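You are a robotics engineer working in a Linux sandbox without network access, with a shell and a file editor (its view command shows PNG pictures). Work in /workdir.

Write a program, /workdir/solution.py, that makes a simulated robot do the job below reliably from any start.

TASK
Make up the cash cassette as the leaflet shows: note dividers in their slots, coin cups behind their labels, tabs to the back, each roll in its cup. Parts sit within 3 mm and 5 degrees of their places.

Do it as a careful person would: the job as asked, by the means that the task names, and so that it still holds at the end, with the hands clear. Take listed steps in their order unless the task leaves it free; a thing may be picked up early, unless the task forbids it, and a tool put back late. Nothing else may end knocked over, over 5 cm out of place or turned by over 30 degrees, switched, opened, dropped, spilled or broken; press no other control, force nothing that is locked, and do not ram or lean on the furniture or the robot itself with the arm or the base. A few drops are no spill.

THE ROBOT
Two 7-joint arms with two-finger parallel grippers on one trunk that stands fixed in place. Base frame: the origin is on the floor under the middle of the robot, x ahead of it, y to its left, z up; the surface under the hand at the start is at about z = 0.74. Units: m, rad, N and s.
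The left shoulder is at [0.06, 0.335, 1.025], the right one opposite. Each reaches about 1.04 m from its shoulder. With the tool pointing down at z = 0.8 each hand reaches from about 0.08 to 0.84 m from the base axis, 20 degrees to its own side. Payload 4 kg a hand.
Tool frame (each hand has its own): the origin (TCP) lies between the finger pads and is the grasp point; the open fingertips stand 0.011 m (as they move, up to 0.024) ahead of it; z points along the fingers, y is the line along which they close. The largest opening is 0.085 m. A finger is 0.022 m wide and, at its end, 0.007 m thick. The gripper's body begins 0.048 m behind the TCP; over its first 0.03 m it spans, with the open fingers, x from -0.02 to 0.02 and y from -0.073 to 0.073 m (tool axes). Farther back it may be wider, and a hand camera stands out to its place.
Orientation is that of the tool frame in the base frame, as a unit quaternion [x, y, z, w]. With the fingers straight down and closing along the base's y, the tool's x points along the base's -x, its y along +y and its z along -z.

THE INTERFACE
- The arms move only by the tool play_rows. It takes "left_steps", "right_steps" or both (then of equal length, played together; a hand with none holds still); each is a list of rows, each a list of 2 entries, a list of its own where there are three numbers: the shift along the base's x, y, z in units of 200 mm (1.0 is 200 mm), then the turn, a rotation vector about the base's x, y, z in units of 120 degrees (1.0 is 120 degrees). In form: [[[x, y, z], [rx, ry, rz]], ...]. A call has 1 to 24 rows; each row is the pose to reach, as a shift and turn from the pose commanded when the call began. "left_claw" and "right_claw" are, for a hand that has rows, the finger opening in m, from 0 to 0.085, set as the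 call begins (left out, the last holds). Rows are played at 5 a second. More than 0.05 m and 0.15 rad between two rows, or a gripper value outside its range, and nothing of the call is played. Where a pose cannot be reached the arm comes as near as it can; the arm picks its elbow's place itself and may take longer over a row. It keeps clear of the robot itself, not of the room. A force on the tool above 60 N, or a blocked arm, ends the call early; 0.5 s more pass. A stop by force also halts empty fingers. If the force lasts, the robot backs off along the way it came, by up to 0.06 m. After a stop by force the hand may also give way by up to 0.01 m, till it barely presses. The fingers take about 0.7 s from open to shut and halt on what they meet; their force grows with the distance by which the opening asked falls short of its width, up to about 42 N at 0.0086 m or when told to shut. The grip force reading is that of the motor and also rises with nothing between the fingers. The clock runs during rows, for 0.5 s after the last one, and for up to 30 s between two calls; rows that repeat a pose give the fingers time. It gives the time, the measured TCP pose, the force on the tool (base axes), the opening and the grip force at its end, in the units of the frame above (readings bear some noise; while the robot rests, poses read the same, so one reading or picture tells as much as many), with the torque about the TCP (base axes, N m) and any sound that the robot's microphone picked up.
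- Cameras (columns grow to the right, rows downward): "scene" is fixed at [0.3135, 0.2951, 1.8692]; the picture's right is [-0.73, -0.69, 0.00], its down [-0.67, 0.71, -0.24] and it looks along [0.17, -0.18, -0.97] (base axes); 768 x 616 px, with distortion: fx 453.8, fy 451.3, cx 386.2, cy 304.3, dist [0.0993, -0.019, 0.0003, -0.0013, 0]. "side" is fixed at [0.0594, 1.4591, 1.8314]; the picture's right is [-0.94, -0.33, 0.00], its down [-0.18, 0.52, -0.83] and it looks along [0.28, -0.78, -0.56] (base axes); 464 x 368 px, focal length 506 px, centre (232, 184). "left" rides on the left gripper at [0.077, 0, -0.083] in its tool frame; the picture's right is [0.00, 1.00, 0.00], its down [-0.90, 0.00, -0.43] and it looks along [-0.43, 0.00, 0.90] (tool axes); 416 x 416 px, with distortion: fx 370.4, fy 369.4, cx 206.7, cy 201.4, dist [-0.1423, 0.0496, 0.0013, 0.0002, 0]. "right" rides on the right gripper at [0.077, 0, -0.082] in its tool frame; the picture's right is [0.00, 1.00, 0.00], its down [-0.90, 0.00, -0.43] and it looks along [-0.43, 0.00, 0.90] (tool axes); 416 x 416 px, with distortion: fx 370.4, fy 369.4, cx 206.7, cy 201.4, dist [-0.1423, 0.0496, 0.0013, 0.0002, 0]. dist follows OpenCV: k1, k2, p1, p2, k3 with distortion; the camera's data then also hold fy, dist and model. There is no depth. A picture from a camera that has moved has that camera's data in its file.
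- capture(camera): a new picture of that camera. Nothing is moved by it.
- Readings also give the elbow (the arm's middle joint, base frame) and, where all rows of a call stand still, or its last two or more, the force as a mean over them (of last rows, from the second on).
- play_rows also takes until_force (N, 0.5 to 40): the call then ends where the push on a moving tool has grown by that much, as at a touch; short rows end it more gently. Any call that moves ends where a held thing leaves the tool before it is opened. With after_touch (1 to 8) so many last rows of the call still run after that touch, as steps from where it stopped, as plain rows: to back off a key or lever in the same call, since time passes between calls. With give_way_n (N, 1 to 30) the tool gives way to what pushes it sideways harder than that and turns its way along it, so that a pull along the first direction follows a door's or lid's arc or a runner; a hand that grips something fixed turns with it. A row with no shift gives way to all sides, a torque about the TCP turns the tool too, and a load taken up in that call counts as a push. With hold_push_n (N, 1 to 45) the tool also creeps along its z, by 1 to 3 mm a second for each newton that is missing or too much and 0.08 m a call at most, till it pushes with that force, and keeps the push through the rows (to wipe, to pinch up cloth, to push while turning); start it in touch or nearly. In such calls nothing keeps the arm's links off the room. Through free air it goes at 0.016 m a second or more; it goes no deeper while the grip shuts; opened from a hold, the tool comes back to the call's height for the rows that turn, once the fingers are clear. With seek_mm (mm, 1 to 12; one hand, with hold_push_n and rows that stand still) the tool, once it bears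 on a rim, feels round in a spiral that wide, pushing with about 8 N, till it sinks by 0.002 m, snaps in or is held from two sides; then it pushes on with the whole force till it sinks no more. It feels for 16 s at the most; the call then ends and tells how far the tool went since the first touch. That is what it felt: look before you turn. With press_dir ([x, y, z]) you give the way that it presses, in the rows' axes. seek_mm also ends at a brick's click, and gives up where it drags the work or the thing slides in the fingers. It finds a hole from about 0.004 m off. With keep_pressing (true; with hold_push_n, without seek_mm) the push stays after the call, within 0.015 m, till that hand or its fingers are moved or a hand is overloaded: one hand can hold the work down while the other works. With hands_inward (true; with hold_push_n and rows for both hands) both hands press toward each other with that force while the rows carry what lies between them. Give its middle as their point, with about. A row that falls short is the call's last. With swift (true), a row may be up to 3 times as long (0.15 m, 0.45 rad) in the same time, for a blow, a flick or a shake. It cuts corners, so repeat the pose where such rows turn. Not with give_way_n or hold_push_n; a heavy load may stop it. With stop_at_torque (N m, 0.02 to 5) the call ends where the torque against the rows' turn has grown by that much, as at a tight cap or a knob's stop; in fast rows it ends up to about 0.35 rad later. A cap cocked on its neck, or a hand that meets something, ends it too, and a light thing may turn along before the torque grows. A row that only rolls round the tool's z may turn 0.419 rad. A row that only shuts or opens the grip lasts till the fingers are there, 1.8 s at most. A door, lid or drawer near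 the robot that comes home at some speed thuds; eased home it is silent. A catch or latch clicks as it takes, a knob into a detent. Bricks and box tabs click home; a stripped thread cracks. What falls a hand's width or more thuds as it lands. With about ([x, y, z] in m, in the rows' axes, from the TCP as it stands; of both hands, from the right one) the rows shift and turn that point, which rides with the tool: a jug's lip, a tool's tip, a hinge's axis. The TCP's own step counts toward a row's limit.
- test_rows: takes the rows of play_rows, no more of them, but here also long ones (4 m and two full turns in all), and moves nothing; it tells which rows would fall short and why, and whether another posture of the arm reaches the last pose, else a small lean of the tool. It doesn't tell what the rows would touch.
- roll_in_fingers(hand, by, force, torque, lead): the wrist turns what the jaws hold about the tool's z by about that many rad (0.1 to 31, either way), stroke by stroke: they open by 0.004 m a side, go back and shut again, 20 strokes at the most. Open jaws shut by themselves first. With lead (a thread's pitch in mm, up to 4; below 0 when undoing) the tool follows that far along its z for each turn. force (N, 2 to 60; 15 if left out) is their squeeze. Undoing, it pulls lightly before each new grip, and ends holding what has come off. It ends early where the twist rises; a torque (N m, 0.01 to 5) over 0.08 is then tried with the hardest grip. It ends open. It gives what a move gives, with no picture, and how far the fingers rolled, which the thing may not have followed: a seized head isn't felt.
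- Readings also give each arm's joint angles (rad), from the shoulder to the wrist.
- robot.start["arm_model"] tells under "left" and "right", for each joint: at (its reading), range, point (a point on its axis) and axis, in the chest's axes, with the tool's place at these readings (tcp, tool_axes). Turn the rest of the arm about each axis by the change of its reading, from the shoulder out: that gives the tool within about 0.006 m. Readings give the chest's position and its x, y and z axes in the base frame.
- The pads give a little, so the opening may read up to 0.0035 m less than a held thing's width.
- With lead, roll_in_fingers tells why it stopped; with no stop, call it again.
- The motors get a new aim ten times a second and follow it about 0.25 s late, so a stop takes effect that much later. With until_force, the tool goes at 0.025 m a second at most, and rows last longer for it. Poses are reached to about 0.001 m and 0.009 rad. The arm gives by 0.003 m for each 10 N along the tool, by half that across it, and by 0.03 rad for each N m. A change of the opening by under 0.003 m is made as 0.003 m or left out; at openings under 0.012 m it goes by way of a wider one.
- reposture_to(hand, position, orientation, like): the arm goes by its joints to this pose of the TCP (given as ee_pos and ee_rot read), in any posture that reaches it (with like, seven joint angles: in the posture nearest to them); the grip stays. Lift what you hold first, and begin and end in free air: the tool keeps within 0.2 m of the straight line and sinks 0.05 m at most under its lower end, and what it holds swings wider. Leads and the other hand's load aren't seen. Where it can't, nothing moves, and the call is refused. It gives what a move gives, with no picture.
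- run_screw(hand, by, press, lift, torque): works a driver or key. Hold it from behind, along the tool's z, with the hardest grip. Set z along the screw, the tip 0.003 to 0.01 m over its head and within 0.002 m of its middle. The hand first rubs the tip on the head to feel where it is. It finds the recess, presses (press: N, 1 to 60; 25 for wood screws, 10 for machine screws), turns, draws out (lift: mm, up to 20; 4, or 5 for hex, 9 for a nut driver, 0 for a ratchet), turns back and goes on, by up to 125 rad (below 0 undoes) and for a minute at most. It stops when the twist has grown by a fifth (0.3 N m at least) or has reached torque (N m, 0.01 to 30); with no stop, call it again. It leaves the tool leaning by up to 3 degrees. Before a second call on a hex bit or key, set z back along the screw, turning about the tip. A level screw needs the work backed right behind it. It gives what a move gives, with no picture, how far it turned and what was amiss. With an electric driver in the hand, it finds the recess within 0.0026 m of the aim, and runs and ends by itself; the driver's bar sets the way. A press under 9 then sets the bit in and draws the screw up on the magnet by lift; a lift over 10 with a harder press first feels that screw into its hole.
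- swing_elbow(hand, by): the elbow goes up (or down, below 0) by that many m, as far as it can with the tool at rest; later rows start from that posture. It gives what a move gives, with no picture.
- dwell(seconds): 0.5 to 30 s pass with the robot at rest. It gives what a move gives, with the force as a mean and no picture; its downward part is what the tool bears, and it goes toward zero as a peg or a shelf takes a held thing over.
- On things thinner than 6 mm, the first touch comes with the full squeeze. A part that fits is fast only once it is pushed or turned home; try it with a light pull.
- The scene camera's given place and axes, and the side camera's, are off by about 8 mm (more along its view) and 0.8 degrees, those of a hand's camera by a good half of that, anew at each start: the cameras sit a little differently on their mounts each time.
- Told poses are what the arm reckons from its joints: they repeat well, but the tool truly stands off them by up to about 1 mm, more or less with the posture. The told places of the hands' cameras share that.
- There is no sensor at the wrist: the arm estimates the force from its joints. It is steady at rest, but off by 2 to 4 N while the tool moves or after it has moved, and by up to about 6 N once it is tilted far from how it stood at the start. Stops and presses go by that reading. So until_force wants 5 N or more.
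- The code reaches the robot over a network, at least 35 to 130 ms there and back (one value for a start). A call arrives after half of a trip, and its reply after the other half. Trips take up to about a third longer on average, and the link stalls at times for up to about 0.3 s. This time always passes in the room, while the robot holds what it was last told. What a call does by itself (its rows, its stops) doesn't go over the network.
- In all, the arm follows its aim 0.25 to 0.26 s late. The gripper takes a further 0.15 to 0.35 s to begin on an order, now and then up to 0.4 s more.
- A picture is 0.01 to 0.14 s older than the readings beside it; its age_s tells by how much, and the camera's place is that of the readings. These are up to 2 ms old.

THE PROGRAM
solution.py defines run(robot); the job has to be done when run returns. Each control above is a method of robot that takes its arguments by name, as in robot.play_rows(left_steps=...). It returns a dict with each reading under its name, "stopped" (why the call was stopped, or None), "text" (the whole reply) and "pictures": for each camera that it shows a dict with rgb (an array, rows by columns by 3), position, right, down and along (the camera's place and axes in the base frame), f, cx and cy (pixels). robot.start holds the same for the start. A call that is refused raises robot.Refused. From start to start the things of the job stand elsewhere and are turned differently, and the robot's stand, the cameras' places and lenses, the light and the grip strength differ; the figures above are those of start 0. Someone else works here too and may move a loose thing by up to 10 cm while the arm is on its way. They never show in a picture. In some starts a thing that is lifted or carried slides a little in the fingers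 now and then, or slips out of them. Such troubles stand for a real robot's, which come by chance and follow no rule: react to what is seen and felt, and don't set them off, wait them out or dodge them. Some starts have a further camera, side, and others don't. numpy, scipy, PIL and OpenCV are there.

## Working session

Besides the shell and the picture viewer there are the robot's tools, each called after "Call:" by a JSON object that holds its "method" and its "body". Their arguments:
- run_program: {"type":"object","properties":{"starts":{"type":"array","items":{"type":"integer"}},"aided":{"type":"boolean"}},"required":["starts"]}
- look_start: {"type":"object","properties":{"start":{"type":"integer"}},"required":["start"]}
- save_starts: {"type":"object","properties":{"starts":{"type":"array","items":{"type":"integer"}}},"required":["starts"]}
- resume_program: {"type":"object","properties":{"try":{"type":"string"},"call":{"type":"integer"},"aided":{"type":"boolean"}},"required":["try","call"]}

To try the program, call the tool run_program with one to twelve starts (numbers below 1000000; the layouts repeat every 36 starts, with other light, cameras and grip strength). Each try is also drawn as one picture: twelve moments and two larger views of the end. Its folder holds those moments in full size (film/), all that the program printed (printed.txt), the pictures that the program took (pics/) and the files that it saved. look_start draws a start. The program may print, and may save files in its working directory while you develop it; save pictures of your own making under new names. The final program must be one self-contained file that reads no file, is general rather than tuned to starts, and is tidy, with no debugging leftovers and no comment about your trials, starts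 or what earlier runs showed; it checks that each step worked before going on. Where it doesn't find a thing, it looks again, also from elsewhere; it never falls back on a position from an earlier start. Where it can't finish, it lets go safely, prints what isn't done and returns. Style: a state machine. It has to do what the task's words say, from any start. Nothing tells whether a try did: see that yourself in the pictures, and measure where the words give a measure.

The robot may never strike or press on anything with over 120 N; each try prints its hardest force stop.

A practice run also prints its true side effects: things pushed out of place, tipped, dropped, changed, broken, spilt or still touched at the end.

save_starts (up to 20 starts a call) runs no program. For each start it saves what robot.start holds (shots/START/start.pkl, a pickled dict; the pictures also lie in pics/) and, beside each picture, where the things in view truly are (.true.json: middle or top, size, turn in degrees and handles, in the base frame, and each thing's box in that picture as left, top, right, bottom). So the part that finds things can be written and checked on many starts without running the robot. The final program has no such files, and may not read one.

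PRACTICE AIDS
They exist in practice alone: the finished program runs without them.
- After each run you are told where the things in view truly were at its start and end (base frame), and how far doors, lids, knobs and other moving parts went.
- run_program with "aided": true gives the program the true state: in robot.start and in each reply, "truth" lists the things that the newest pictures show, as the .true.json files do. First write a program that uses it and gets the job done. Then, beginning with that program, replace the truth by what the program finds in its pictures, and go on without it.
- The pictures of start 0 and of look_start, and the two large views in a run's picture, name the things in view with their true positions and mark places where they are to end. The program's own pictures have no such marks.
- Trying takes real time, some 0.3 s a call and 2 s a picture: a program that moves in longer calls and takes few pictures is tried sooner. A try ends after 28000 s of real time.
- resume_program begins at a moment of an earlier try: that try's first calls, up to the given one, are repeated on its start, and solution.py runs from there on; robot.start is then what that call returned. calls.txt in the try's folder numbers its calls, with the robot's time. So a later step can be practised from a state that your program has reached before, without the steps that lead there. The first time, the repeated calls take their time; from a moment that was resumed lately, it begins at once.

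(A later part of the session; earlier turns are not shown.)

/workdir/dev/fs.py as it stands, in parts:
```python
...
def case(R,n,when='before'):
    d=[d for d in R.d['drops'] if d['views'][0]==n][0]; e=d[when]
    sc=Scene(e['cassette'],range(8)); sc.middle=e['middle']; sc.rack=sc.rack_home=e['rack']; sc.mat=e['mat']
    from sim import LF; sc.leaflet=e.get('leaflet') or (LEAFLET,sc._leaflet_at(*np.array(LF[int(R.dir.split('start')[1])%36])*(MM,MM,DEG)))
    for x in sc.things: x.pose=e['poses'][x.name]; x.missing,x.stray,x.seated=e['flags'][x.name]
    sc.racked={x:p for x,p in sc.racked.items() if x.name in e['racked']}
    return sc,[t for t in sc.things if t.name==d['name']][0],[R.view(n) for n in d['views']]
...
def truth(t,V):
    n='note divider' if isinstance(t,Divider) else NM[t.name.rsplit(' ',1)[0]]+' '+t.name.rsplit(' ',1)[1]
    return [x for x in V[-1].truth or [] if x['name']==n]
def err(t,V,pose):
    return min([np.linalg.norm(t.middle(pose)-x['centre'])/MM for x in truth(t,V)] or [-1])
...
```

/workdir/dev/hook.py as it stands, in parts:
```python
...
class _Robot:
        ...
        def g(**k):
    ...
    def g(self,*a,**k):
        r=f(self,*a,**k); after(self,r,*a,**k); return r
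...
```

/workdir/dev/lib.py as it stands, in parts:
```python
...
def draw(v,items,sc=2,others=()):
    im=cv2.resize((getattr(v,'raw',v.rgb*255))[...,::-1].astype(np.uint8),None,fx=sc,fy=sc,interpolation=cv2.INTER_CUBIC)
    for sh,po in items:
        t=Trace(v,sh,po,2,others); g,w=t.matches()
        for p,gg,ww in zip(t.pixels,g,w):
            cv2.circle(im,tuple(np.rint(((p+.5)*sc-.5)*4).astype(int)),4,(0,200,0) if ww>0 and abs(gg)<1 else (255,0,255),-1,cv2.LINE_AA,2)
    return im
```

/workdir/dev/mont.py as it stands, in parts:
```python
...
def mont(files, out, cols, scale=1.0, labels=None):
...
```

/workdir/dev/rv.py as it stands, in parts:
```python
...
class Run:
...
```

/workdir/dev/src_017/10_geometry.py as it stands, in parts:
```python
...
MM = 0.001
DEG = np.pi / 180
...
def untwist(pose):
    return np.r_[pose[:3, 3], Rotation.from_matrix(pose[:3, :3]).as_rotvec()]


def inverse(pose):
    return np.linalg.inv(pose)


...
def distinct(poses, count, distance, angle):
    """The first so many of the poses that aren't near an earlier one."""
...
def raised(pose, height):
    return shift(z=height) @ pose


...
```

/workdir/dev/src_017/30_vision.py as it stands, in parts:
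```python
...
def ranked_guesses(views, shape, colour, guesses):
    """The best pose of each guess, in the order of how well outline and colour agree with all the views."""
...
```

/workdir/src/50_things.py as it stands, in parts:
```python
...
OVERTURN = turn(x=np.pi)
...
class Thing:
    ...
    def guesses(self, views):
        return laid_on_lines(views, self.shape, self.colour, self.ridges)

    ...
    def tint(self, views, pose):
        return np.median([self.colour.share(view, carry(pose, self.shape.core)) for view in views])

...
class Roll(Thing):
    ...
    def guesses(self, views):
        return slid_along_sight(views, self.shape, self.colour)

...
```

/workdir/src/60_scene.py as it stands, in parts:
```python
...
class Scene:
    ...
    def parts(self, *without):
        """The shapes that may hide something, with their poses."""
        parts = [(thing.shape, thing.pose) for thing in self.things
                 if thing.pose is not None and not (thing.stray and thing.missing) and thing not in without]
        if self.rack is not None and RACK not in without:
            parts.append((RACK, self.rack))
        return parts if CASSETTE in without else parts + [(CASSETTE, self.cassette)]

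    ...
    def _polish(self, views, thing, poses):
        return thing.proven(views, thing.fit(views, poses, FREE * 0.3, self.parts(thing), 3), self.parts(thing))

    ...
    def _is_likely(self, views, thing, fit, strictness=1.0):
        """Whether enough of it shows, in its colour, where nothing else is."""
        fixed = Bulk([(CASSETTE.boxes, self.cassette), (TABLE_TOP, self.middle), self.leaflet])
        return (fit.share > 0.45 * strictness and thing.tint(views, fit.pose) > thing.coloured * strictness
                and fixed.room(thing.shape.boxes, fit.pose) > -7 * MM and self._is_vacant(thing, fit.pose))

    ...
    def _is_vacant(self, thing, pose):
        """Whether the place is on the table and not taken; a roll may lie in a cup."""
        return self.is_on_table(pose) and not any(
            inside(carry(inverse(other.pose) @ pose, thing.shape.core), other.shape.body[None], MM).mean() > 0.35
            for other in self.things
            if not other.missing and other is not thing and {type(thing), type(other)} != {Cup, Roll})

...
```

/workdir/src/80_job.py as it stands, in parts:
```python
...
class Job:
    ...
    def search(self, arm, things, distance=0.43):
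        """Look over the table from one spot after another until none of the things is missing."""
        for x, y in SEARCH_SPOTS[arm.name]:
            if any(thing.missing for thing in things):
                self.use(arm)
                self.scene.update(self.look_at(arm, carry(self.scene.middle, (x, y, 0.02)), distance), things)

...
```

Call:
{"method": "run_program", "body": {"starts": [216,219,220,222,224,226,227,229,231,232,236,237], "aided": true}}

```text
start 216: the program ran to its end; ended at 816 s after 203 calls; force stops 0; side effects: none; picture: runs/019_start216/film.png
truly, at the start (base frame, m): note divider middle [0.723, -0.311, 0.769], turned -127.0 degrees; note divider middle [0.748, -0.33, 0.769], turned -127.0 degrees; note divider middle [0.774, -0.349, 0.769], turned -127.0 degrees; one cent cup middle [0.645, 0.301, 0.767], turned -88.0 degrees; two cent cup middle [0.465, 0.457, 0.767], turned -68.0 degrees; five cent cup middle [0.499, 0.364, 0.767], turned -90.0 degrees; ten cent cup middle [0.461, 0.239, 0.767], turned -95.0 degrees; twenty cent cup middle [0.721, 0.374, 0.767], turned -87.0 degrees; fifty cent cup middle [0.634, 0.485, 0.767], turned -95.0 degrees; one euro cup middle [0.485, 0.302, 0.767], turned -89.0 degrees; two euro cup middle [0.65, 0.23, 0.767], turned -97.0 degrees; one cent roll middle [0.461, -0.36, 0.758], turned -97.0 degrees; two cent roll middle [0.566, -0.422, 0.76], turned -97.0 degrees; five cent roll middle [0.584, -0.274, 0.761], turned -97.0 degrees; ten cent roll middle [0.467, -0.309, 0.76], turned -97.0 degrees; twenty cent roll middle [0.572, -0.373, 0.761], turned -97.0 degrees
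truly, at the end (base frame, m): note divider middle [0.647, -0.089, 0.784], turned -179.0 degrees; note divider middle [0.748, -0.33, 0.769], turned -127.0 degrees; note divider middle [0.774, -0.349, 0.769], turned -127.0 degrees; one cent cup middle [0.645, 0.301, 0.767], turned -88.0 degrees; two cent cup middle [0.465, 0.457, 0.767], turned -68.0 degrees; five cent cup middle [0.499, 0.364, 0.767], turned -90.0 degrees; ten cent cup middle [0.461, 0.239, 0.767], turned -95.0 degrees; twenty cent cup middle [0.721, 0.374, 0.767], turned -87.0 degrees; fifty cent cup middle [0.634, 0.485, 0.767], turned -95.0 degrees; one euro cup middle [0.485, 0.302, 0.767], turned -89.0 degrees; two euro cup middle [0.65, 0.23, 0.767], turned -97.0 degrees; one cent roll middle [0.461, -0.36, 0.758], turned -97.0 degrees; two cent roll middle [0.566, -0.422, 0.76], turned -97.0 degrees; five cent roll middle [0.584, -0.274, 0.761], turned -97.0 degrees; ten cent roll middle [0.467, -0.309, 0.76], turned -97.0 degrees; twenty cent roll middle [0.572, -0.373, 0.761], turned -97.0 degrees
Not done: right note divider, middle note divider, left note divider
t816 rightD:dggggggggggg

start 219: the program ran to its end; ended at 644 s after 242 calls; force stops 0; side effects: none; picture: runs/019_start219/film.png
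truly, at the start (base frame, m): note divider middle [0.745, -0.33, 0.769], turned -104.0 degrees; note divider middle [0.776, -0.338, 0.769], turned -104.0 degrees; note divider middle [0.807, -0.346, 0.769], turned -104.0 degrees; one cent cup middle [0.686, 0.249, 0.767], turned -87.0 degrees; two cent cup middle [0.543, 0.429, 0.767], turned -116.0 degrees; five cent cup middle [0.505, 0.338, 0.767], turned -86.0 degrees; ten cent cup middle [0.544, 0.189, 0.767], turned -89.0 degrees; twenty cent cup middle [0.686, 0.325, 0.767], turned -84.0 degrees; fifty cent cup middle [0.695, 0.398, 0.767], turned -103.0 degrees; one euro cup middle [0.512, 0.256, 0.767], turned -80.0 degrees; two euro cup middle [0.677, 0.182, 0.767], turned -85.0 degrees; one cent roll middle [0.52, -0.419, 0.758], turned -97.0 degrees; two cent roll middle [0.626, -0.48, 0.76], turned -97.0 degrees; five cent roll middle [0.643, -0.331, 0.761], turned -97.0 degrees; ten cent roll middle [0.526, -0.368, 0.76], turned -97.0 degrees; twenty cent roll middle [0.632, -0.431, 0.761], turned -97.0 degrees
truly, at the end (base frame, m): note divider middle [0.697, -0.138, 0.771], turned -180.0 degrees; note divider middle [0.697, -0.05, 0.771], turned 0.0 degrees; note divider middle [0.697, 0.039, 0.771], turned -180.0 degrees; one cent cup middle [0.686, 0.249, 0.767], turned -87.0 degrees; two cent cup middle [0.543, 0.429, 0.767], turned -116.0 degrees; five cent cup middle [0.505, 0.338, 0.767], turned -86.0 degrees; ten cent cup middle [0.544, 0.189, 0.767], turned -89.0 degrees; twenty cent cup middle [0.686, 0.325, 0.767], turned -84.0 degrees; fifty cent cup middle [0.695, 0.398, 0.767], turned -103.0 degrees; one euro cup middle [0.512, 0.256, 0.767], turned -80.0 degrees; two euro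 cup middle [0.677, 0.182, 0.767], turned -85.0 degrees; one cent roll middle [0.52, -0.419, 0.758], turned -97.0 degrees; two cent roll middle [0.626, -0.48, 0.76], turned -97.0 degrees; five cent roll middle [0.643, -0.331, 0.761], turned -97.0 degrees; ten cent roll middle [0.526, -0.368, 0.76], turned -97.0 degrees; twenty cent roll middle [0.632, -0.431, 0.761], turned -97.0 degrees
The cassette is made up.
t644 rightD:dH; middleD:dHS; leftD:db

start 220: the program ran to its end; ended at 661 s after 248 calls; force stops 0; side effects: none; picture: runs/019_start220/film.png
truly, at the start (base frame, m): note divider middle [0.725, -0.199, 0.769], turned -76.0 degrees; note divider middle [0.756, -0.191, 0.769], turned -76.0 degrees; note divider middle [0.787, -0.183, 0.769], turned -76.0 degrees; one cent cup middle [0.617, 0.399, 0.767], turned -89.0 degrees; two cent cup middle [0.498, 0.569, 0.767], turned -88.0 degrees; five cent cup middle [0.475, 0.477, 0.767], turned -70.0 degrees; ten cent cup middle [0.461, 0.33, 0.767], turned -86.0 degrees; twenty cent cup middle [0.72, 0.468, 0.767], turned -76.0 degrees; fifty cent cup middle [0.688, 0.548, 0.767], turned -84.0 degrees; one euro cup middle [0.478, 0.395, 0.767], turned -85.0 degrees; two euro cup middle [0.655, 0.326, 0.767], turned -88.0 degrees; one cent roll middle [0.477, -0.238, 0.758], turned -89.0 degrees; two cent roll middle [0.59, -0.285, 0.76], turned -89.0 degrees; five cent roll middle [0.587, -0.135, 0.761], turned -89.0 degrees; ten cent roll middle [0.476, -0.187, 0.76], turned -89.0 degrees; twenty cent roll middle [0.589, -0.235, 0.761], turned -89.0 degrees
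truly, at the end (base frame, m): note divider middle [0.646, 0.012, 0.771], turned 0.0 degrees; note divider middle [0.646, 0.1, 0.771], turned 0.0 degrees; note divider middle [0.647, 0.188, 0.771], turned 0.0 degrees; one cent cup middle [0.617, 0.399, 0.767], turned -89.0 degrees; two cent cup middle [0.498, 0.569, 0.767], turned -88.0 degrees; five cent cup middle [0.475, 0.477, 0.767], turned -70.0 degrees; ten cent cup middle [0.461, 0.33, 0.767], turned -86.0 degrees; twenty cent cup middle [0.72, 0.468, 0.767], turned -76.0 degrees; fifty cent cup middle [0.688, 0.548, 0.767], turned -84.0 degrees; one euro cup middle [0.478, 0.395, 0.767], turned -85.0 degrees; two euro cup middle [0.655, 0.326, 0.767], turned -88.0 degrees; one cent roll middle [0.477, -0.238, 0.758], turned -89.0 degrees; two cent roll middle [0.59, -0.285, 0.76], turned -89.0 degrees; five cent roll middle [0.587, -0.135, 0.761], turned -89.0 degrees; ten cent roll middle [0.476, -0.187, 0.76], turned -89.0 degrees; twenty cent roll middle [0.589, -0.235, 0.761], turned -89.0 degrees
The cassette is made up.
t661 rightD:dH; middleD:dH; leftD:pdnH

start 222: the program ran to its end; ended at 526 s after 199 calls; force stops 0; side effects: none; picture: runs/019_start222/film.png
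truly, at the start (base frame, m): note divider middle [0.689, -0.262, 0.769], turned -75.0 degrees; note divider middle [0.72, -0.253, 0.769], turned -75.0 degrees; note divider middle [0.751, -0.245, 0.769], turned -75.0 degrees; one cent cup middle [0.657, 0.345, 0.767], turned -91.0 degrees; two cent cup middle [0.458, 0.526, 0.767], turned -90.0 degrees; five cent cup middle [0.491, 0.441, 0.767], turned -90.0 degrees; ten cent cup middle [0.469, 0.271, 0.767], turned -93.0 degrees; twenty cent cup middle [0.675, 0.41, 0.767], turned -85.0 degrees; fifty cent cup middle [0.713, 0.471, 0.767], turned -88.0 degrees; one euro cup middle [0.472, 0.343, 0.767], turned -88.0 degrees; two euro cup middle [0.615, 0.282, 0.767], turned -94.0 degrees; one cent roll middle [0.465, -0.287, 0.758], turned -91.0 degrees; two cent roll middle [0.577, -0.337, 0.76], turned -91.0 degrees; five cent roll middle [0.578, -0.187, 0.761], turned -91.0 degrees; ten cent roll middle [0.466, -0.236, 0.76], turned -91.0 degrees; twenty cent roll middle [0.577, -0.287, 0.761], turned -91.0 degrees
truly, at the end (base frame, m): note divider middle [0.646, -0.038, 0.771], turned -180.0 degrees; note divider middle [0.647, 0.051, 0.771], turned -180.0 degrees; note divider middle [0.646, 0.139, 0.771], turned 0.0 degrees; one cent cup middle [0.657, 0.345, 0.767], turned -91.0 degrees; two cent cup middle [0.458, 0.526, 0.767], turned -90.0 degrees; five cent cup middle [0.491, 0.441, 0.767], turned -90.0 degrees; ten cent cup middle [0.469, 0.271, 0.767], turned -93.0 degrees; twenty cent cup middle [0.675, 0.41, 0.767], turned -85.0 degrees; fifty cent cup middle [0.713, 0.471, 0.767], turned -88.0 degrees; one euro cup middle [0.472, 0.343, 0.767], turned -88.0 degrees; two euro cup middle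 [0.615, 0.282, 0.767], turned -94.0 degrees; one cent roll middle [0.465, -0.287, 0.758], turned -91.0 degrees; two cent roll middle [0.577, -0.337, 0.76], turned -91.0 degrees; five cent roll middle [0.578, -0.187, 0.761], turned -91.0 degrees; ten cent roll middle [0.466, -0.236, 0.76], turned -91.0 degrees; twenty cent roll middle [0.577, -0.287, 0.761], turned -91.0 degrees
The cassette is made up.
t526 rightD:d; middleD:dH; leftD:dH

start 224: the program ran to its end; ended at 572 s after 222 calls; force stops 0; side effects: none; picture: runs/019_start224/film.png
truly, at the start (base frame, m): note divider middle [0.663, -0.287, 0.769], turned -103.0 degrees; note divider middle [0.694, -0.294, 0.769], turned -103.0 degrees; note divider middle [0.725, -0.301, 0.769], turned -103.0 degrees; one cent cup middle [0.574, 0.357, 0.767], turned -82.0 degrees; two cent cup middle [0.435, 0.523, 0.767], turned -83.0 degrees; five cent cup middle [0.423, 0.432, 0.767], turned -94.0 degrees; ten cent cup middle [0.419, 0.284, 0.767], turned -91.0 degrees; twenty cent cup middle [0.575, 0.426, 0.767], turned -87.0 degrees; fifty cent cup middle [0.641, 0.514, 0.767], turned -76.0 degrees; one euro cup middle [0.41, 0.362, 0.767], turned -98.0 degrees; two euro cup middle [0.601, 0.283, 0.767], turned -90.0 degrees; one cent roll middle [0.417, -0.293, 0.758], turned -94.0 degrees; two cent roll middle [0.525, -0.35, 0.76], turned -94.0 degrees; five cent roll middle [0.536, -0.201, 0.761], turned -94.0 degrees; ten cent roll middle [0.421, -0.242, 0.76], turned -94.0 degrees; twenty cent roll middle [0.529, -0.301, 0.761], turned -94.0 degrees
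truly, at the end (base frame, m): note divider middle [0.597, -0.038, 0.771], turned -180.0 degrees; note divider middle [0.597, 0.05, 0.771], turned -180.0 degrees; note divider middle [0.596, 0.138, 0.771], turned -180.0 degrees; one cent cup middle [0.574, 0.357, 0.767], turned -82.0 degrees; two cent cup middle [0.435, 0.523, 0.767], turned -83.0 degrees; five cent cup middle [0.423, 0.432, 0.767], turned -94.0 degrees; ten cent cup middle [0.419, 0.284, 0.767], turned -91.0 degrees; twenty cent cup middle [0.575, 0.426, 0.767], turned -87.0 degrees; fifty cent cup middle [0.641, 0.514, 0.767], turned -76.0 degrees; one euro cup middle [0.41, 0.362, 0.767], turned -98.0 degrees; two euro cup middle [0.601, 0.283, 0.767], turned -90.0 degrees; one cent roll middle [0.417, -0.293, 0.758], turned -94.0 degrees; two cent roll middle [0.525, -0.35, 0.76], turned -94.0 degrees; five cent roll middle [0.536, -0.201, 0.761], turned -94.0 degrees; ten cent roll middle [0.421, -0.242, 0.76], turned -94.0 degrees; twenty cent roll middle [0.522, -0.3, 0.761], turned -94.0 degrees
The cassette is made up.
t572 rightD:dH; middleD:dH; leftD:dH

start 226: the program ran to its end; ended at 675 s after 237 calls; force stops 0; side effects: none; picture: runs/019_start226/film.png
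truly, at the start (base frame, m): note divider middle [0.71, -0.271, 0.769], turned -97.0 degrees; note divider middle [0.742, -0.274, 0.769], turned -97.0 degrees; note divider middle [0.774, -0.278, 0.769], turned -97.0 degrees; one cent cup middle [0.631, 0.349, 0.767], turned -96.0 degrees; two cent cup middle [0.463, 0.537, 0.767], turned -74.0 degrees; five cent cup middle [0.501, 0.453, 0.767], turned -98.0 degrees; ten cent cup middle [0.488, 0.28, 0.767], turned -99.0 degrees; twenty cent cup middle [0.681, 0.428, 0.767], turned 90.0 degrees; fifty cent cup middle [0.659, 0.509, 0.767], turned -99.0 degrees; one euro cup middle [0.48, 0.382, 0.767], turned -96.0 degrees; two euro cup middle [0.682, 0.28, 0.767], turned -86.0 degrees; one cent roll middle [0.48, -0.294, 0.758], turned -91.0 degrees; two cent roll middle [0.591, -0.343, 0.76], turned -91.0 degrees; five cent roll middle [0.593, -0.194, 0.761], turned -91.0 degrees; ten cent roll middle [0.481, -0.242, 0.76], turned -91.0 degrees; twenty cent roll middle [0.592, -0.294, 0.761], turned -91.0 degrees
truly, at the end (base frame, m): note divider middle [0.646, -0.037, 0.771], turned 0.0 degrees; note divider middle [0.646, 0.051, 0.771], turned -180.0 degrees; note divider middle [0.646, 0.138, 0.771], turned -180.0 degrees; one cent cup middle [0.631, 0.349, 0.767], turned -96.0 degrees; two cent cup middle [0.463, 0.537, 0.767], turned -74.0 degrees; five cent cup middle [0.501, 0.453, 0.767], turned -98.0 degrees; ten cent cup middle [0.488, 0.28, 0.767], turned -99.0 degrees; twenty cent cup middle [0.681, 0.428, 0.767], turned 90.0 degrees; fifty cent cup middle [0.659, 0.509, 0.767], turned -99.0 degrees; one euro cup middle [0.48, 0.382, 0.767], turned -96.0 degrees; two euro cup middle [0.682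, 0.28, 0.767], turned -86.0 degrees; one cent roll middle [0.481, -0.295, 0.758], turned -91.0 degrees; two cent roll middle [0.592, -0.345, 0.76], turned -91.0 degrees; five cent roll middle [0.595, -0.196, 0.761], turned -91.0 degrees; ten cent roll middle [0.482, -0.243, 0.76], turned -91.0 degrees; twenty cent roll middle [0.593, -0.296, 0.761], turned -91.0 degrees
The cassette is made up.
t675 rightD:dndH; middleD:d; leftD:dH

start 227: the program ran to its end; ended at 911 s after 296 calls; force stops 0; side effects: none; picture: runs/019_start227/film.png
truly, at the start (base frame, m): note divider middle [0.729, -0.389, 0.769], turned -88.0 degrees; note divider middle [0.761, -0.388, 0.769], turned -88.0 degrees; note divider middle [0.793, -0.387, 0.769], turned -88.0 degrees; one cent cup middle [0.707, 0.257, 0.767], turned -90.0 degrees; two cent cup middle [0.544, 0.443, 0.767], turned -95.0 degrees; five cent cup middle [0.546, 0.33, 0.767], turned -82.0 degrees; ten cent cup middle [0.515, 0.19, 0.767], turned -93.0 degrees; twenty cent cup middle [0.713, 0.323, 0.767], turned -86.0 degrees; fifty cent cup middle [0.741, 0.412, 0.767], turned -121.0 degrees; one euro cup middle [0.557, 0.264, 0.767], turned -91.0 degrees; two euro cup middle [0.742, 0.188, 0.767], turned -102.0 degrees; one cent roll middle [0.51, -0.4, 0.758], turned -89.0 degrees; two cent roll middle [0.623, -0.446, 0.76], turned -89.0 degrees; five cent roll middle [0.62, -0.296, 0.761], turned -89.0 degrees; ten cent roll middle [0.509, -0.348, 0.76], turned -89.0 degrees; twenty cent roll middle [0.622, -0.396, 0.761], turned -89.0 degrees
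truly, at the end (base frame, m): note divider middle [0.696, -0.138, 0.771], turned 0.0 degrees; note divider middle [0.697, -0.05, 0.771], turned 0.0 degrees; note divider middle [0.697, 0.038, 0.771], turned -180.0 degrees; one cent cup middle [0.707, 0.257, 0.767], turned -90.0 degrees; two cent cup middle [0.544, 0.443, 0.767], turned -95.0 degrees; five cent cup middle [0.546, 0.33, 0.767], turned -82.0 degrees; ten cent cup middle [0.515, 0.19, 0.767], turned -93.0 degrees; twenty cent cup middle [0.713, 0.323, 0.767], turned -86.0 degrees; fifty cent cup middle [0.741, 0.412, 0.767], turned -121.0 degrees; one euro cup middle [0.557, 0.264, 0.767], turned -91.0 degrees; two euro cup middle [0.742, 0.188, 0.767], turned -102.0 degrees; one cent roll middle [0.51, -0.399, 0.758], turned -89.0 degrees; two cent roll middle [0.624, -0.445, 0.759], turned -89.0 degrees; five cent roll middle [0.619, -0.296, 0.761], turned -89.0 degrees; ten cent roll middle [0.509, -0.349, 0.76], turned -89.0 degrees; twenty cent roll middle [0.622, -0.396, 0.761], turned -89.0 degrees
The cassette is made up.
t911 rightD:dndggnH; middleD:dH; leftD:dH

start 229: the program ran to its end; ended at 1026 s after 316 calls; force stops 0; side effects: none; picture: runs/019_start229/film.png
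truly, at the start (base frame, m): note divider middle [0.785, -0.287, 0.769], turned -113.0 degrees; note divider middle [0.814, -0.3, 0.769], turned -113.0 degrees; note divider middle [0.844, -0.313, 0.769], turned -113.0 degrees; one cent cup middle [0.683, 0.307, 0.767], turned -87.0 degrees; two cent cup middle [0.519, 0.435, 0.767], turned -90.0 degrees; five cent cup middle [0.542, 0.362, 0.767], turned -89.0 degrees; ten cent cup middle [0.547, 0.236, 0.767], turned -85.0 degrees; twenty cent cup middle [0.68, 0.372, 0.767], turned -87.0 degrees; fifty cent cup middle [0.668, 0.452, 0.767], turned -106.0 degrees; one euro cup middle [0.527, 0.301, 0.767], turned -91.0 degrees; two euro cup middle [0.739, 0.231, 0.767], turned -88.0 degrees; one cent roll middle [0.526, -0.333, 0.758], turned -88.0 degrees; two cent roll middle [0.639, -0.378, 0.76], turned -88.0 degrees; five cent roll middle [0.635, -0.228, 0.761], turned -88.0 degrees; ten cent roll middle [0.524, -0.281, 0.76], turned -88.0 degrees; twenty cent roll middle [0.638, -0.328, 0.761], turned -88.0 degrees
truly, at the end (base frame, m): note divider middle [0.696, -0.088, 0.771], turned 0.0 degrees; note divider middle [0.697, 0.0, 0.771], turned -180.0 degrees; note divider middle [0.774, -0.286, 0.742], turned -110.0 degrees; one cent cup middle [0.683, 0.307, 0.767], turned -87.0 degrees; two cent cup middle [0.519, 0.435, 0.767], turned -90.0 degrees; five cent cup middle [0.542, 0.362, 0.767], turned -89.0 degrees; ten cent cup middle [0.547, 0.236, 0.767], turned -85.0 degrees; twenty cent cup middle [0.68, 0.372, 0.767], turned -87.0 degrees; fifty cent cup middle [0.668, 0.452, 0.767], turned -106.0 degrees; one euro cup middle [0.527, 0.301, 0.767], turned -91.0 degrees; two euro cup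 middle [0.739, 0.231, 0.767], turned -88.0 degrees; one cent roll middle [0.526, -0.333, 0.758], turned -88.0 degrees; two cent roll middle [0.639, -0.378, 0.76], turned -88.0 degrees; five cent roll middle [0.635, -0.228, 0.761], turned -88.0 degrees; ten cent roll middle [0.524, -0.281, 0.76], turned -88.0 degrees; twenty cent roll middle [0.638, -0.328, 0.761], turned -88.0 degrees
Not done: left note divider
t1026 rightD:dH; middleD:dS; leftD:dnnnngngdgdd

start 231: the program ran to its end; ended at 675 s after 238 calls; force stops 0; side effects: none; picture: runs/019_start231/film.png
truly, at the start (base frame, m): note divider middle [0.712, -0.312, 0.769], turned -91.0 degrees; note divider middle [0.744, -0.313, 0.769], turned -91.0 degrees; note divider middle [0.776, -0.314, 0.769], turned -91.0 degrees; one cent cup middle [0.63, 0.307, 0.767], turned -97.0 degrees; two cent cup middle [0.467, 0.45, 0.767], turned -70.0 degrees; five cent cup middle [0.469, 0.367, 0.767], turned -86.0 degrees; ten cent cup middle [0.501, 0.228, 0.767], turned -90.0 degrees; twenty cent cup middle [0.63, 0.372, 0.767], turned -87.0 degrees; fifty cent cup middle [0.61, 0.45, 0.767], turned -67.0 degrees; one euro cup middle [0.467, 0.294, 0.767], turned -84.0 degrees; two euro cup middle [0.668, 0.235, 0.767], turned -98.0 degrees; one cent roll middle [0.467, -0.38, 0.758], turned -98.0 degrees; two cent roll middle [0.571, -0.444, 0.76], turned -98.0 degrees; five cent roll middle [0.592, -0.296, 0.761], turned -98.0 degrees; ten cent roll middle [0.474, -0.329, 0.76], turned -98.0 degrees; twenty cent roll middle [0.578, -0.395, 0.761], turned -98.0 degrees
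truly, at the end (base frame, m): note divider middle [0.647, -0.088, 0.771], turned 0.0 degrees; note divider middle [0.646, 0.0, 0.771], turned -180.0 degrees; note divider middle [0.646, 0.088, 0.771], turned -180.0 degrees; one cent cup middle [0.63, 0.307, 0.767], turned -97.0 degrees; two cent cup middle [0.467, 0.45, 0.767], turned -70.0 degrees; five cent cup middle [0.469, 0.367, 0.767], turned -86.0 degrees; ten cent cup middle [0.501, 0.228, 0.767], turned -90.0 degrees; twenty cent cup middle [0.63, 0.372, 0.767], turned -87.0 degrees; fifty cent cup middle [0.61, 0.45, 0.767], turned -67.0 degrees; one euro cup middle [0.467, 0.294, 0.767], turned -84.0 degrees; two euro cup middle [0.668, 0.235, 0.767], turned -98.0 degrees; one cent roll middle [0.467, -0.38, 0.758], turned -98.0 degrees; two cent roll middle [0.571, -0.444, 0.76], turned -98.0 degrees; five cent roll middle [0.592, -0.296, 0.761], turned -98.0 degrees; ten cent roll middle [0.474, -0.329, 0.76], turned -98.0 degrees; twenty cent roll middle [0.578, -0.395, 0.761], turned -98.0 degrees
The cassette is made up.
t675 rightD:dnH; middleD:dS; leftD:dH

start 232: the program ran to its end; ended at 688 s after 252 calls; force stops 0; side effects: none; picture: runs/019_start232/film.png
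truly, at the start (base frame, m): note divider middle [0.71, -0.29, 0.769], turned -113.0 degrees; note divider middle [0.74, -0.303, 0.769], turned -113.0 degrees; note divider middle [0.769, -0.316, 0.769], turned -113.0 degrees; one cent cup middle [0.621, 0.299, 0.767], turned -81.0 degrees; two cent cup middle [0.463, 0.455, 0.767], turned -67.0 degrees; five cent cup middle [0.479, 0.374, 0.767], turned -88.0 degrees; ten cent cup middle [0.475, 0.238, 0.767], turned -94.0 degrees; twenty cent cup middle [0.718, 0.371, 0.767], turned -91.0 degrees; fifty cent cup middle [0.675, 0.463, 0.767], turned 91.0 degrees; one euro cup middle [0.485, 0.302, 0.767], turned -89.0 degrees; two euro cup middle [0.63, 0.232, 0.767], turned -93.0 degrees; one cent roll middle [0.473, -0.349, 0.758], turned -93.0 degrees; two cent roll middle [0.583, -0.403, 0.76], turned -93.0 degrees; five cent roll middle [0.59, -0.254, 0.761], turned -93.0 degrees; ten cent roll middle [0.476, -0.298, 0.76], turned -93.0 degrees; twenty cent roll middle [0.585, -0.354, 0.761], turned -93.0 degrees
truly, at the end (base frame, m): note divider middle [0.647, -0.088, 0.771], turned 0.0 degrees; note divider middle [0.647, 0.0, 0.771], turned 0.0 degrees; note divider middle [0.646, 0.088, 0.771], turned 0.0 degrees; one cent cup middle [0.621, 0.299, 0.767], turned -81.0 degrees; two cent cup middle [0.463, 0.455, 0.767], turned -67.0 degrees; five cent cup middle [0.479, 0.374, 0.767], turned -88.0 degrees; ten cent cup middle [0.475, 0.238, 0.767], turned -94.0 degrees; twenty cent cup middle [0.718, 0.371, 0.767], turned -91.0 degrees; fifty cent cup middle [0.675, 0.463, 0.767], turned 91.0 degrees; one euro cup middle [0.485, 0.302, 0.767], turned -89.0 degrees; two euro cup middle [0.63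, 0.232, 0.767], turned -93.0 degrees; one cent roll middle [0.473, -0.349, 0.758], turned -93.0 degrees; two cent roll middle [0.583, -0.403, 0.76], turned -93.0 degrees; five cent roll middle [0.59, -0.254, 0.761], turned -93.0 degrees; ten cent roll middle [0.476, -0.298, 0.76], turned -93.0 degrees; twenty cent roll middle [0.585, -0.354, 0.761], turned -93.0 degrees
The cassette is made up.
t688 rightD:dH; middleD:dnHS; leftD:dH

start 236: the program ran to its end; ended at 1265 s after 385 calls; force stops 0; side effects: none; picture: runs/019_start236/film.png
truly, at the start (base frame, m): note divider middle [0.756, -0.272, 0.769], turned -76.0 degrees; note divider middle [0.787, -0.264, 0.769], turned -76.0 degrees; note divider middle [0.818, -0.256, 0.769], turned -76.0 degrees; one cent cup middle [0.701, 0.357, 0.767], turned -92.0 degrees; two cent cup middle [0.475, 0.538, 0.767], turned -106.0 degrees; five cent cup middle [0.491, 0.439, 0.767], turned -99.0 degrees; ten cent cup middle [0.493, 0.281, 0.767], turned -90.0 degrees; twenty cent cup middle [0.645, 0.421, 0.767], turned -89.0 degrees; fifty cent cup middle [0.677, 0.506, 0.767], turned -96.0 degrees; one euro cup middle [0.562, 0.355, 0.767], turned -90.0 degrees; two euro cup middle [0.629, 0.284, 0.767], turned -97.0 degrees; one cent roll middle [0.475, -0.3, 0.758], turned -94.0 degrees; two cent roll middle [0.583, -0.357, 0.76], turned -94.0 degrees; five cent roll middle [0.594, -0.208, 0.761], turned -94.0 degrees; ten cent roll middle [0.479, -0.249, 0.76], turned -94.0 degrees; twenty cent roll middle [0.587, -0.307, 0.761], turned -94.0 degrees
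truly, at the end (base frame, m): note divider middle [0.646, -0.038, 0.771], turned 0.0 degrees; note divider middle [0.646, 0.05, 0.771], turned 0.0 degrees; note divider middle [0.91, -0.239, 0.741], turned -68.0 degrees; one cent cup middle [0.701, 0.357, 0.767], turned -92.0 degrees; two cent cup middle [0.475, 0.538, 0.767], turned -106.0 degrees; five cent cup middle [0.491, 0.439, 0.767], turned -99.0 degrees; ten cent cup middle [0.493, 0.281, 0.767], turned -90.0 degrees; twenty cent cup middle [0.645, 0.421, 0.767], turned -89.0 degrees; fifty cent cup middle [0.677, 0.506, 0.767], turned -96.0 degrees; one euro cup middle [0.562, 0.355, 0.767], turned -90.0 degrees; two euro cup middle [0.629, 0.284, 0.767], turned -97.0 degrees; one cent roll middle [0.475, -0.3, 0.758], turned -94.0 degrees; two cent roll middle [0.583, -0.357, 0.76], turned -94.0 degrees; five cent roll middle [0.594, -0.208, 0.761], turned -94.0 degrees; ten cent roll middle [0.479, -0.249, 0.76], turned -94.0 degrees; twenty cent roll middle [0.587, -0.307, 0.761], turned -94.0 degrees
Not done: left note divider
t1265 rightD:dddnnnggdH; middleD:dH; leftD:pdnnnNNNNNNN

start 237: the program ran to its end; ended at 586 s after 216 calls; force stops 0; side effects: none; picture: runs/019_start237/film.png
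truly, at the start (base frame, m): note divider middle [0.69, -0.427, 0.769], turned -68.0 degrees; note divider middle [0.72, -0.415, 0.769], turned -68.0 degrees; note divider middle [0.749, -0.403, 0.769], turned -68.0 degrees; one cent cup middle [0.666, 0.244, 0.767], turned -93.0 degrees; two cent cup middle [0.488, 0.433, 0.767], turned -122.0 degrees; five cent cup middle [0.479, 0.341, 0.767], turned 92.0 degrees; ten cent cup middle [0.454, 0.181, 0.767], turned -96.0 degrees; twenty cent cup middle [0.646, 0.324, 0.767], turned -88.0 degrees; fifty cent cup middle [0.655, 0.436, 0.767], turned -97.0 degrees; one euro cup middle [0.463, 0.282, 0.767], turned -90.0 degrees; two euro cup middle [0.644, 0.177, 0.767], turned -89.0 degrees; one cent roll middle [0.462, -0.415, 0.758], turned -85.0 degrees; two cent roll middle [0.578, -0.453, 0.76], turned -85.0 degrees; five cent roll middle [0.564, -0.304, 0.761], turned -85.0 degrees; ten cent roll middle [0.457, -0.363, 0.76], turned -85.0 degrees; twenty cent roll middle [0.573, -0.403, 0.761], turned -85.0 degrees
truly, at the end (base frame, m): note divider middle [0.647, -0.137, 0.771], turned 0.0 degrees; note divider middle [0.646, -0.05, 0.771], turned -180.0 degrees; note divider middle [0.647, 0.039, 0.771], turned 0.0 degrees; one cent cup middle [0.666, 0.244, 0.767], turned -93.0 degrees; two cent cup middle [0.488, 0.433, 0.767], turned -122.0 degrees; five cent cup middle [0.479, 0.341, 0.767], turned 92.0 degrees; ten cent cup middle [0.454, 0.181, 0.767], turned -96.0 degrees; twenty cent cup middle [0.646, 0.324, 0.767], turned -88.0 degrees; fifty cent cup middle [0.655, 0.436, 0.767], turned -97.0 degrees; one euro cup middle [0.463, 0.282, 0.767], turned -90.0 degrees; two euro cup middle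 [0.644, 0.177, 0.767], turned -89.0 degrees; one cent roll middle [0.462, -0.415, 0.758], turned -85.0 degrees; two cent roll middle [0.578, -0.453, 0.76], turned -85.0 degrees; five cent roll middle [0.564, -0.304, 0.761], turned -85.0 degrees; ten cent roll middle [0.457, -0.363, 0.76], turned -85.0 degrees; twenty cent roll middle [0.573, -0.403, 0.761], turned -85.0 degrees
The cassette is made up.
t586 rightD:d; middleD:dHS; leftD:dH
```

```bash
cd /workdir/dev; F='fit v|set_down|rack v|hunt>|try [0-9]|STOP  [0-9]+ .*force|grasp>CH|plan>DRAG'; W=125 ./lg 019_start216 DROP | grep -v -E "$F" | head -12; echo; W=125 ./lg 019_start229 'LEFT NOTE DIVIDER try 2' | grep -v -E "$F" | sed 's/left note divider stray//; s/err.*//' | head -56; echo;  W=125 ./lg 019_start236 'LEFT NOTE DIVIDER try 3' | grep -v -E "$F" | sed 's/left note divider stray//; s/err.*//' | head -13;  OMP_NUM_THREADS=1 python3 - <<'E'
from fs import *
for s in (216,229,236):
    R=Run('019_start%d'%s); print(s,[(d['views'][0],d['name'][0]) for d in R.d['drops']][:30])
E
```

```text
 DROP
 carry>SET_DOWN #50 F[-1.1 -1.5 -0.7] w0.0
 survey v22 right note divider MISSING
 survey v25 right note divider MISSING
 survey v28 right note divider stray [198. -88. 39.] up[-0. -0.2 1.] q0.69 err[130.6 0.4 -5.6]
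 survey v31 right note divider stray [199. -89. 39.] up[-0. -0.2 1.] q0.54 err[131. -0.4 -5.4]
 plan>GRASP #76 r w3 tip[0 0 -1] z[0.3 0. -1.] cost1.6
 fingers 0: w 0.0 f 33 F [-1.6 -3.4 0.7]
 survey v35 right note divider stray [196. -46. 85.] up[0.1 -0.2 1.] q0.74 err[128.3 42.5 40.7]
 plan>GRASP #88 r w3 tip[0 0 -1] z[0.3 0. -1.] cost1.0
 fingers 0: w 0.0 f 30 F [-2. -1.9 -0.3]
 survey v39 right note divider stray [197. -20. 88.] up[0.1 -0.2 1.] q0.71 err[129. 68.8 43.]

 survey v60  [84. -301. 8.] up[-0. -1. 0.2] q0.94 
 drag>CHOOSE #176 stroke[10.2 19. 0.] push
 survey v63  [88. -284. 7.] up[-0. -1. 0.3] q0.96 
 drag>CHOOSE #189 stroke[8.7 -19.7 0.] push
 survey v66  [91. -302. 8.] up[0. -1. 0.3] q0.93 
 drag>CHOOSE #202 stroke[5.5 12.4 0.] push
 survey v69  [91. -299. 2.] up[-0. -1. 0.] q0.93 
 feel stop: off [0.7 0.7 8.4] F [0.3 0.3 2.5] w 0.0
 drag>CHOOSE #214 stroke[8.8 4.7 0.] bear
 survey v72  [98. -295. 1.] up[0. -1. 0.] q0.92 
 plan>GRASP #220 cpu2.6 r w48 tip[56 -2 0] z[0. 1. 0.] => l w3 tip[-30 0 -1] z[0.3 0. -1.] cost6.9
 feel stop: off [0.4 -0.1 8.1] F [0.3 1. 2.9] w 58.2
 fingers 0: w 0.0 f 12 F [0.2 -1. 5.8]
 survey v76  [111. -299. 4.] up[-0. -1. -0.1] q0.79 
 drag>CHOOSE #240 stroke[5.3 21.4 0.] push
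 survey v79  [116. -280. 3.] up[-0. -1. -0.1] q0.92 
 plan>GRASP #246 cpu2.9 r w48 tip[67 -2 0] z[0. 1. 0.] => l w3 tip[-15 0 -1] z[0.3 0. -1.] cost9.5
 fingers 0: w 0.0 f 12 F [-2.5 1.7 16.2]
 survey v83  [131. -285. 2.] up[0. -1. 0.] q0.94 
 plan>GRASP #260 cpu2.3 r w48 tip[-67 -4 0] z[0.2 1. 0.] => l w3 tip[0 0 -4] z[0. 0. -1.] cost9.4
 fingers 0: w 47.7 f 22 F [-1.5 -2.2 12.4]
 #266 STOP  5 (right hand): LEFT THE TOOL
 feel stop: off [0.1 -1. -12.1] F [-1. -2.3 0.9] w 23.7
 carry>SET_DOWN #266 F[-1. -2.3 0.9] w23.7 TWISTED [-0.5 1.5 -1.5 0.9 1.3 1.4 0.8]
 survey v87  [132. -284. 3.] up[0. -1. -0.] q0.89 
 plan>GRASP #274 cpu2.3 r w48 tip[56 6 0] z[-0.4 -0.9 0.] => l w3 tip[-15 0 -2] z[0.1 0. -1.] cost7.6
 feel stop: off [-0.6 -1.7 5.5] F [0.2 -2.1 3.] w 58.2
 #279 STOP  1 (right hand): LEFT THE TOOL
 fingers 0: w 0.0 f 12 F [2.4 -0.4 1.7]
 survey v91  [146. -289. 2.] up[0. -1. 0.] q0.93 
 plan>GRASP #287 cpu2.0 r w48 tip[-67 -4 0] z[0.2 1. 0.] => l w3 tip[0 0 -4] z[0. 0. -1.] cost9.1
 fingers 0: w 47.7 f 21 F [-0.8 -1.3 9.8]
 #293 STOP  4 (right hand): LEFT THE TOOL
 feel stop: off [0.2 -0.2 -13.4] F [2.3 -1.5 2.] w 18.2
 carry>SET_DOWN #293 F[2.3 -1.5 2.] w18.2 TWISTED [-0.4 1.5 -1.5 0.7 1.3 1.5 1.]
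 survey v95  [146. -288. 2.] up[0. -1. -0.] q0.92 
 plan>GRASP #301 cpu2.5 r w48 tip[-67 -4 0] z[0.2 1. 0.] => l w3 tip[0 0 -4] z[0. 0. -1.] cost9.0
 fingers 0: w 47.4 f 22 F [-1.1 -1.6 8.3]
 #307 STOP  5 (right hand): LEFT THE TOOL
 feel stop: off [-0.1 -0.1 -10.4] F [1.5 -1. 0.9] w 5.1
 carry>SET_DOWN #307 F[1.5 -1. 0.9] w5.1 TWISTED [-0.4 1.5 -1.5 0.8 1.3 1.5 0.9]
 return_rack>INSPECT #309 
 survey v99 right note divider seated q0.96 
 inspect>FINISH #315 cpu1.7 
 finish>DONE #316 

 survey v91  [257. -296. 11.] up[-0. 0.9 -0.4] q0.75 
 drag>CHOOSE #310 stroke[15.7 -46.4 0.] push
 survey v94  [279. -329. 2.] up[0. 1. -0.] q0.98 
 feel stop: off [1.1 -0.4 8.] F [-1.7 -1.8 6.2] w 0.0
 drag>CHOOSE #323 stroke[6.6 44.5 0.] bear
 survey v97  [285. -283. 2.] up[-0. 1. -0.] q0.96 
 feel stop: off [0.4 -0.9 8.6] F [0.9 0.3 0.8] w 0.0
 drag>CHOOSE #336 stroke[44.6 -6.3 0.] bear
 survey v100  [331. -289. 3.] up[-0. 1. -0.1] q0.97 
 plan>CHOOSE #342 cpu1.0 
 WEAK CASSETTE v103 q0.00 [-3. -4.7 0. 0. 0. 0.3]
 survey v103  [331. -289. 2.] up[0. 1. -0.] q0.95 
 plan>CHOOSE #348 cpu1.0 
216 [(22, 'r'), (25, 'r'), (28, 'r'), (31, 'r'), (35, 'r'), (39, 'r'), (43, 'r'), (47, 'r'), (51, 'r'), (55, 'r'), (59, 'r'), (63, 'r'), (67, 'r'), (71, 'r')]
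229 [(22, 'r'), (38, 'm'), (60, 'l'), (63, 'l'), (66, 'l'), (69, 'l'), (72, 'l'), (76, 'l'), (79, 'l'), (83, 'l'), (87, 'l'), (91, 'l'), (95, 'l'), (99, 'r')]
236 [(23, 'r'), (27, 'r'), (31, 'r'), (34, 'r'), (37, 'r'), (40, 'r'), (44, 'r'), (48, 'r'), (52, 'r'), (70, 'm'), (73, 'm'), (91, 'l'), (94, 'l'), (97, 'l'), (100, 'l'), (103, 'l'), (106, 'l'), (109, 'l'), (112, 'l'), (115, 'l'), (118, 'l'), (121, 'r')]
```

```bash
cd /workdir/dev; OMP_NUM_THREADS=1 python3 fs.py 019 5 0.72 216:22:012 216:28:1 216:35:1 229:60:1 229:69:1 229:79:1 229:91:1 236:91:01 236:94:1 236:31:1 236:40:1 236:44:1
```

```text
(no output)
```

View /workdir/view/a.png

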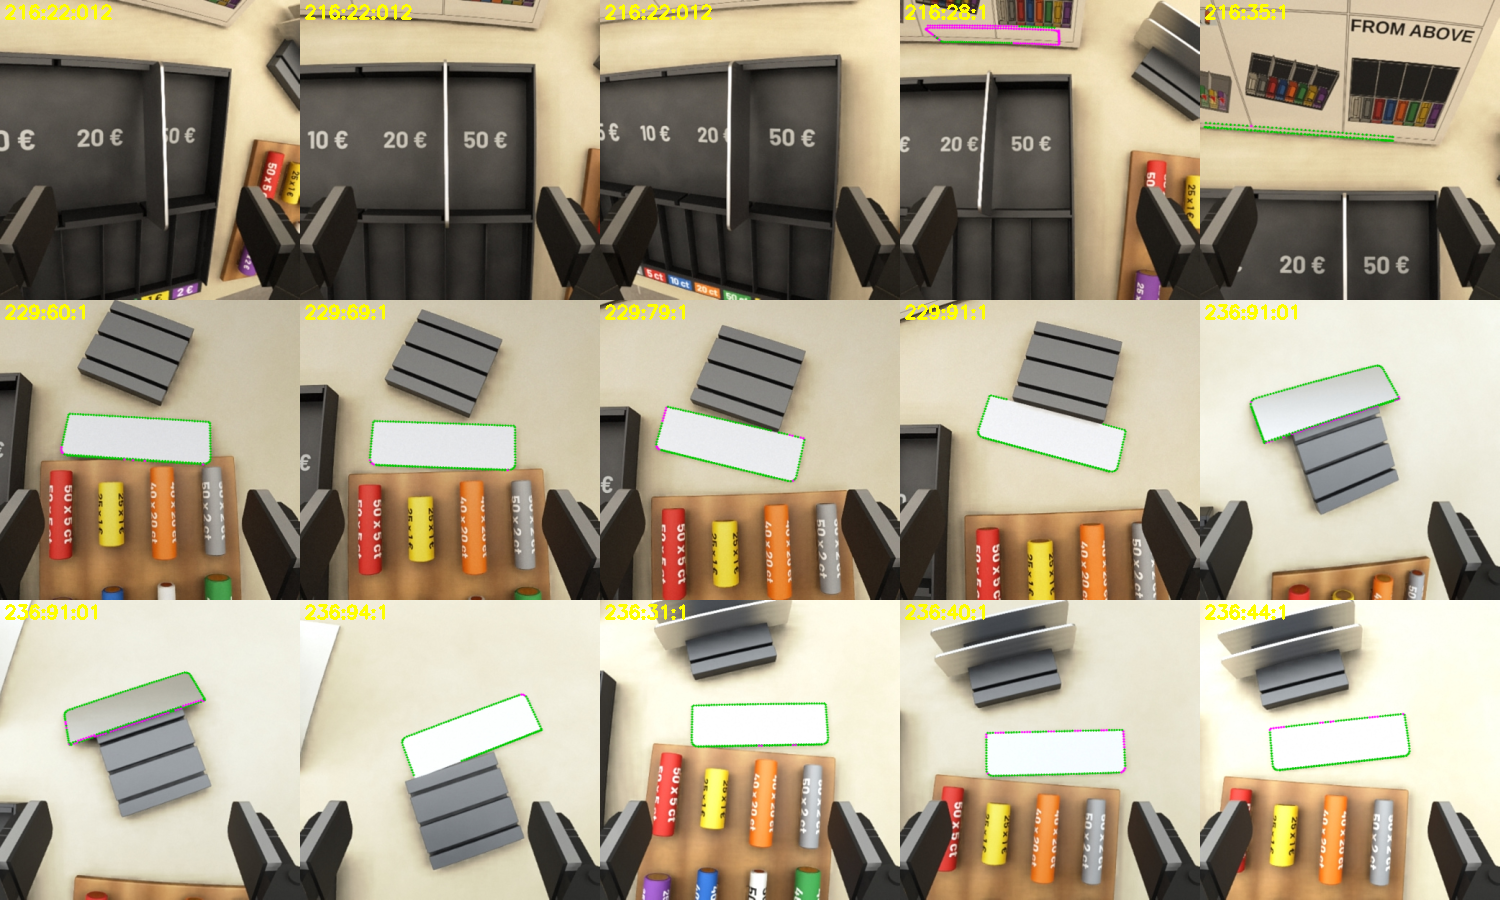

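```bash
cd /workdir/dev; cat > eg.py <<'E'
import glob,re,sys,collections
S=collections.defaultdict(str)
for f in sorted(glob.glob('../runs/%s/log.txt'%sys.argv[1])):
    z=None;g=None
    for l in open(f):
        m=re.search(r'divider stray \[(.*?)\] up\[(.*?)\]',l)
        if m: z=float(m[1].split()[2]); up=[abs(float(x)) for x in m[2].split()]
        m=re.search(r'plan>GRASP.*? [rl] w4\d tip\[(.*?)\] z\[(.*?)\]',l)
        if m: g=('table' if z<5 else 'floor' if z<11 and up[2]<.15 else 'tilt' if up[2]>.15 else 'high',abs(int(m[1].split()[0])),abs(float(m[2].split()[0])))
        if g:
            for k,c in (('grasp>CHOOSE','g'),('carry>SET_DOWN','d'),('hand_over>SET_DOWN','X'),('hand_over>CARRY','.')):
                if k in l: S[g[:2]]+=' %.0f%s'%(g[2]*10,c); g=None; break
for k in sorted(S): print(k,*sorted(S[k].split()))
E
python3 eg.py '01[2-9]_*'; cat > t.py <<'E'
from fs import *
R=Run('019_start216'); sc,t,V=case(R,22); o=sc.parts(t); print(truth(t,V)[0])
for p in (raised(t.seat,.013),raised(t.seat,.013)@OVERTURN):
    f=sc._polish(V,t,[p]); print(f.quality,f.share,t.tint(V,f.pose),untwist(inverse(t.seat)@f.pose)/[MM,MM,MM,DEG,DEG,DEG],sc._is_likely(V,t,f))
f=sc._polish(V,t,[raised(t.seat,.013)])
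G=list(distinct((p for p in ranked_guesses(V,t.shape,t.colour,t.guesses(V)) if sc._is_vacant(t,p)),30,8*MM,14*DEG)); print([(i,round(err(t,V,p))) for i,p in enumerate(G) if err(t,V,p)<25])
mont([draw(v,[(t.shape,f.pose)],2,o)[140:660,250:560] for v in V],'/workdir/view/a.png',3,1)
E
OMP_NUM_THREADS=1 python3 t.py
```

```text
('floor', 20) 0.
('high', 20) 0. 0d 2. 2.
('high', 40) 0d 0d 2. 2. 2. 2. 2. 2. 2.
('high', 56) 0. 0. 0. 2. 2. 2. 2. 2. 2. 2. 2. 2. 2. 2. 4.
('high', 67) 0. 2. 2. 2d 2d 4g
('table', 20) 4d
('table', 40) 0. 2. 2.
('table', 56) 0. 0g 2d 2d 2d 2g 4g
('table', 67) 0g 2d 2d 2d 2g
('tilt', 40) 0. 2. 2. 2. 2.
('tilt', 56) 0. 0. 2. 2. 2. 2. 2. 4. 4. 4g 4g
('tilt', 67) 0. 2d
{'name': 'note divider', 'centre': [0.647, -0.089, 0.784], 'size': [0.155, 0.003, 0.048], 'yaw': -179.0, 'tilt': 10, 'foot_top_z': [0.747, 0.822]}
0.9592233009708738 0.9351351351351351 0.3333333859998254 [ 0.88 -0.88 12.91 -0.35 10.01  0.76] True
0.9160447761194029 0.9479166666666666 0.3333333859998255 [  0.79  -0.88  12.97 178.93   1.2  -15.66] True
[]
```

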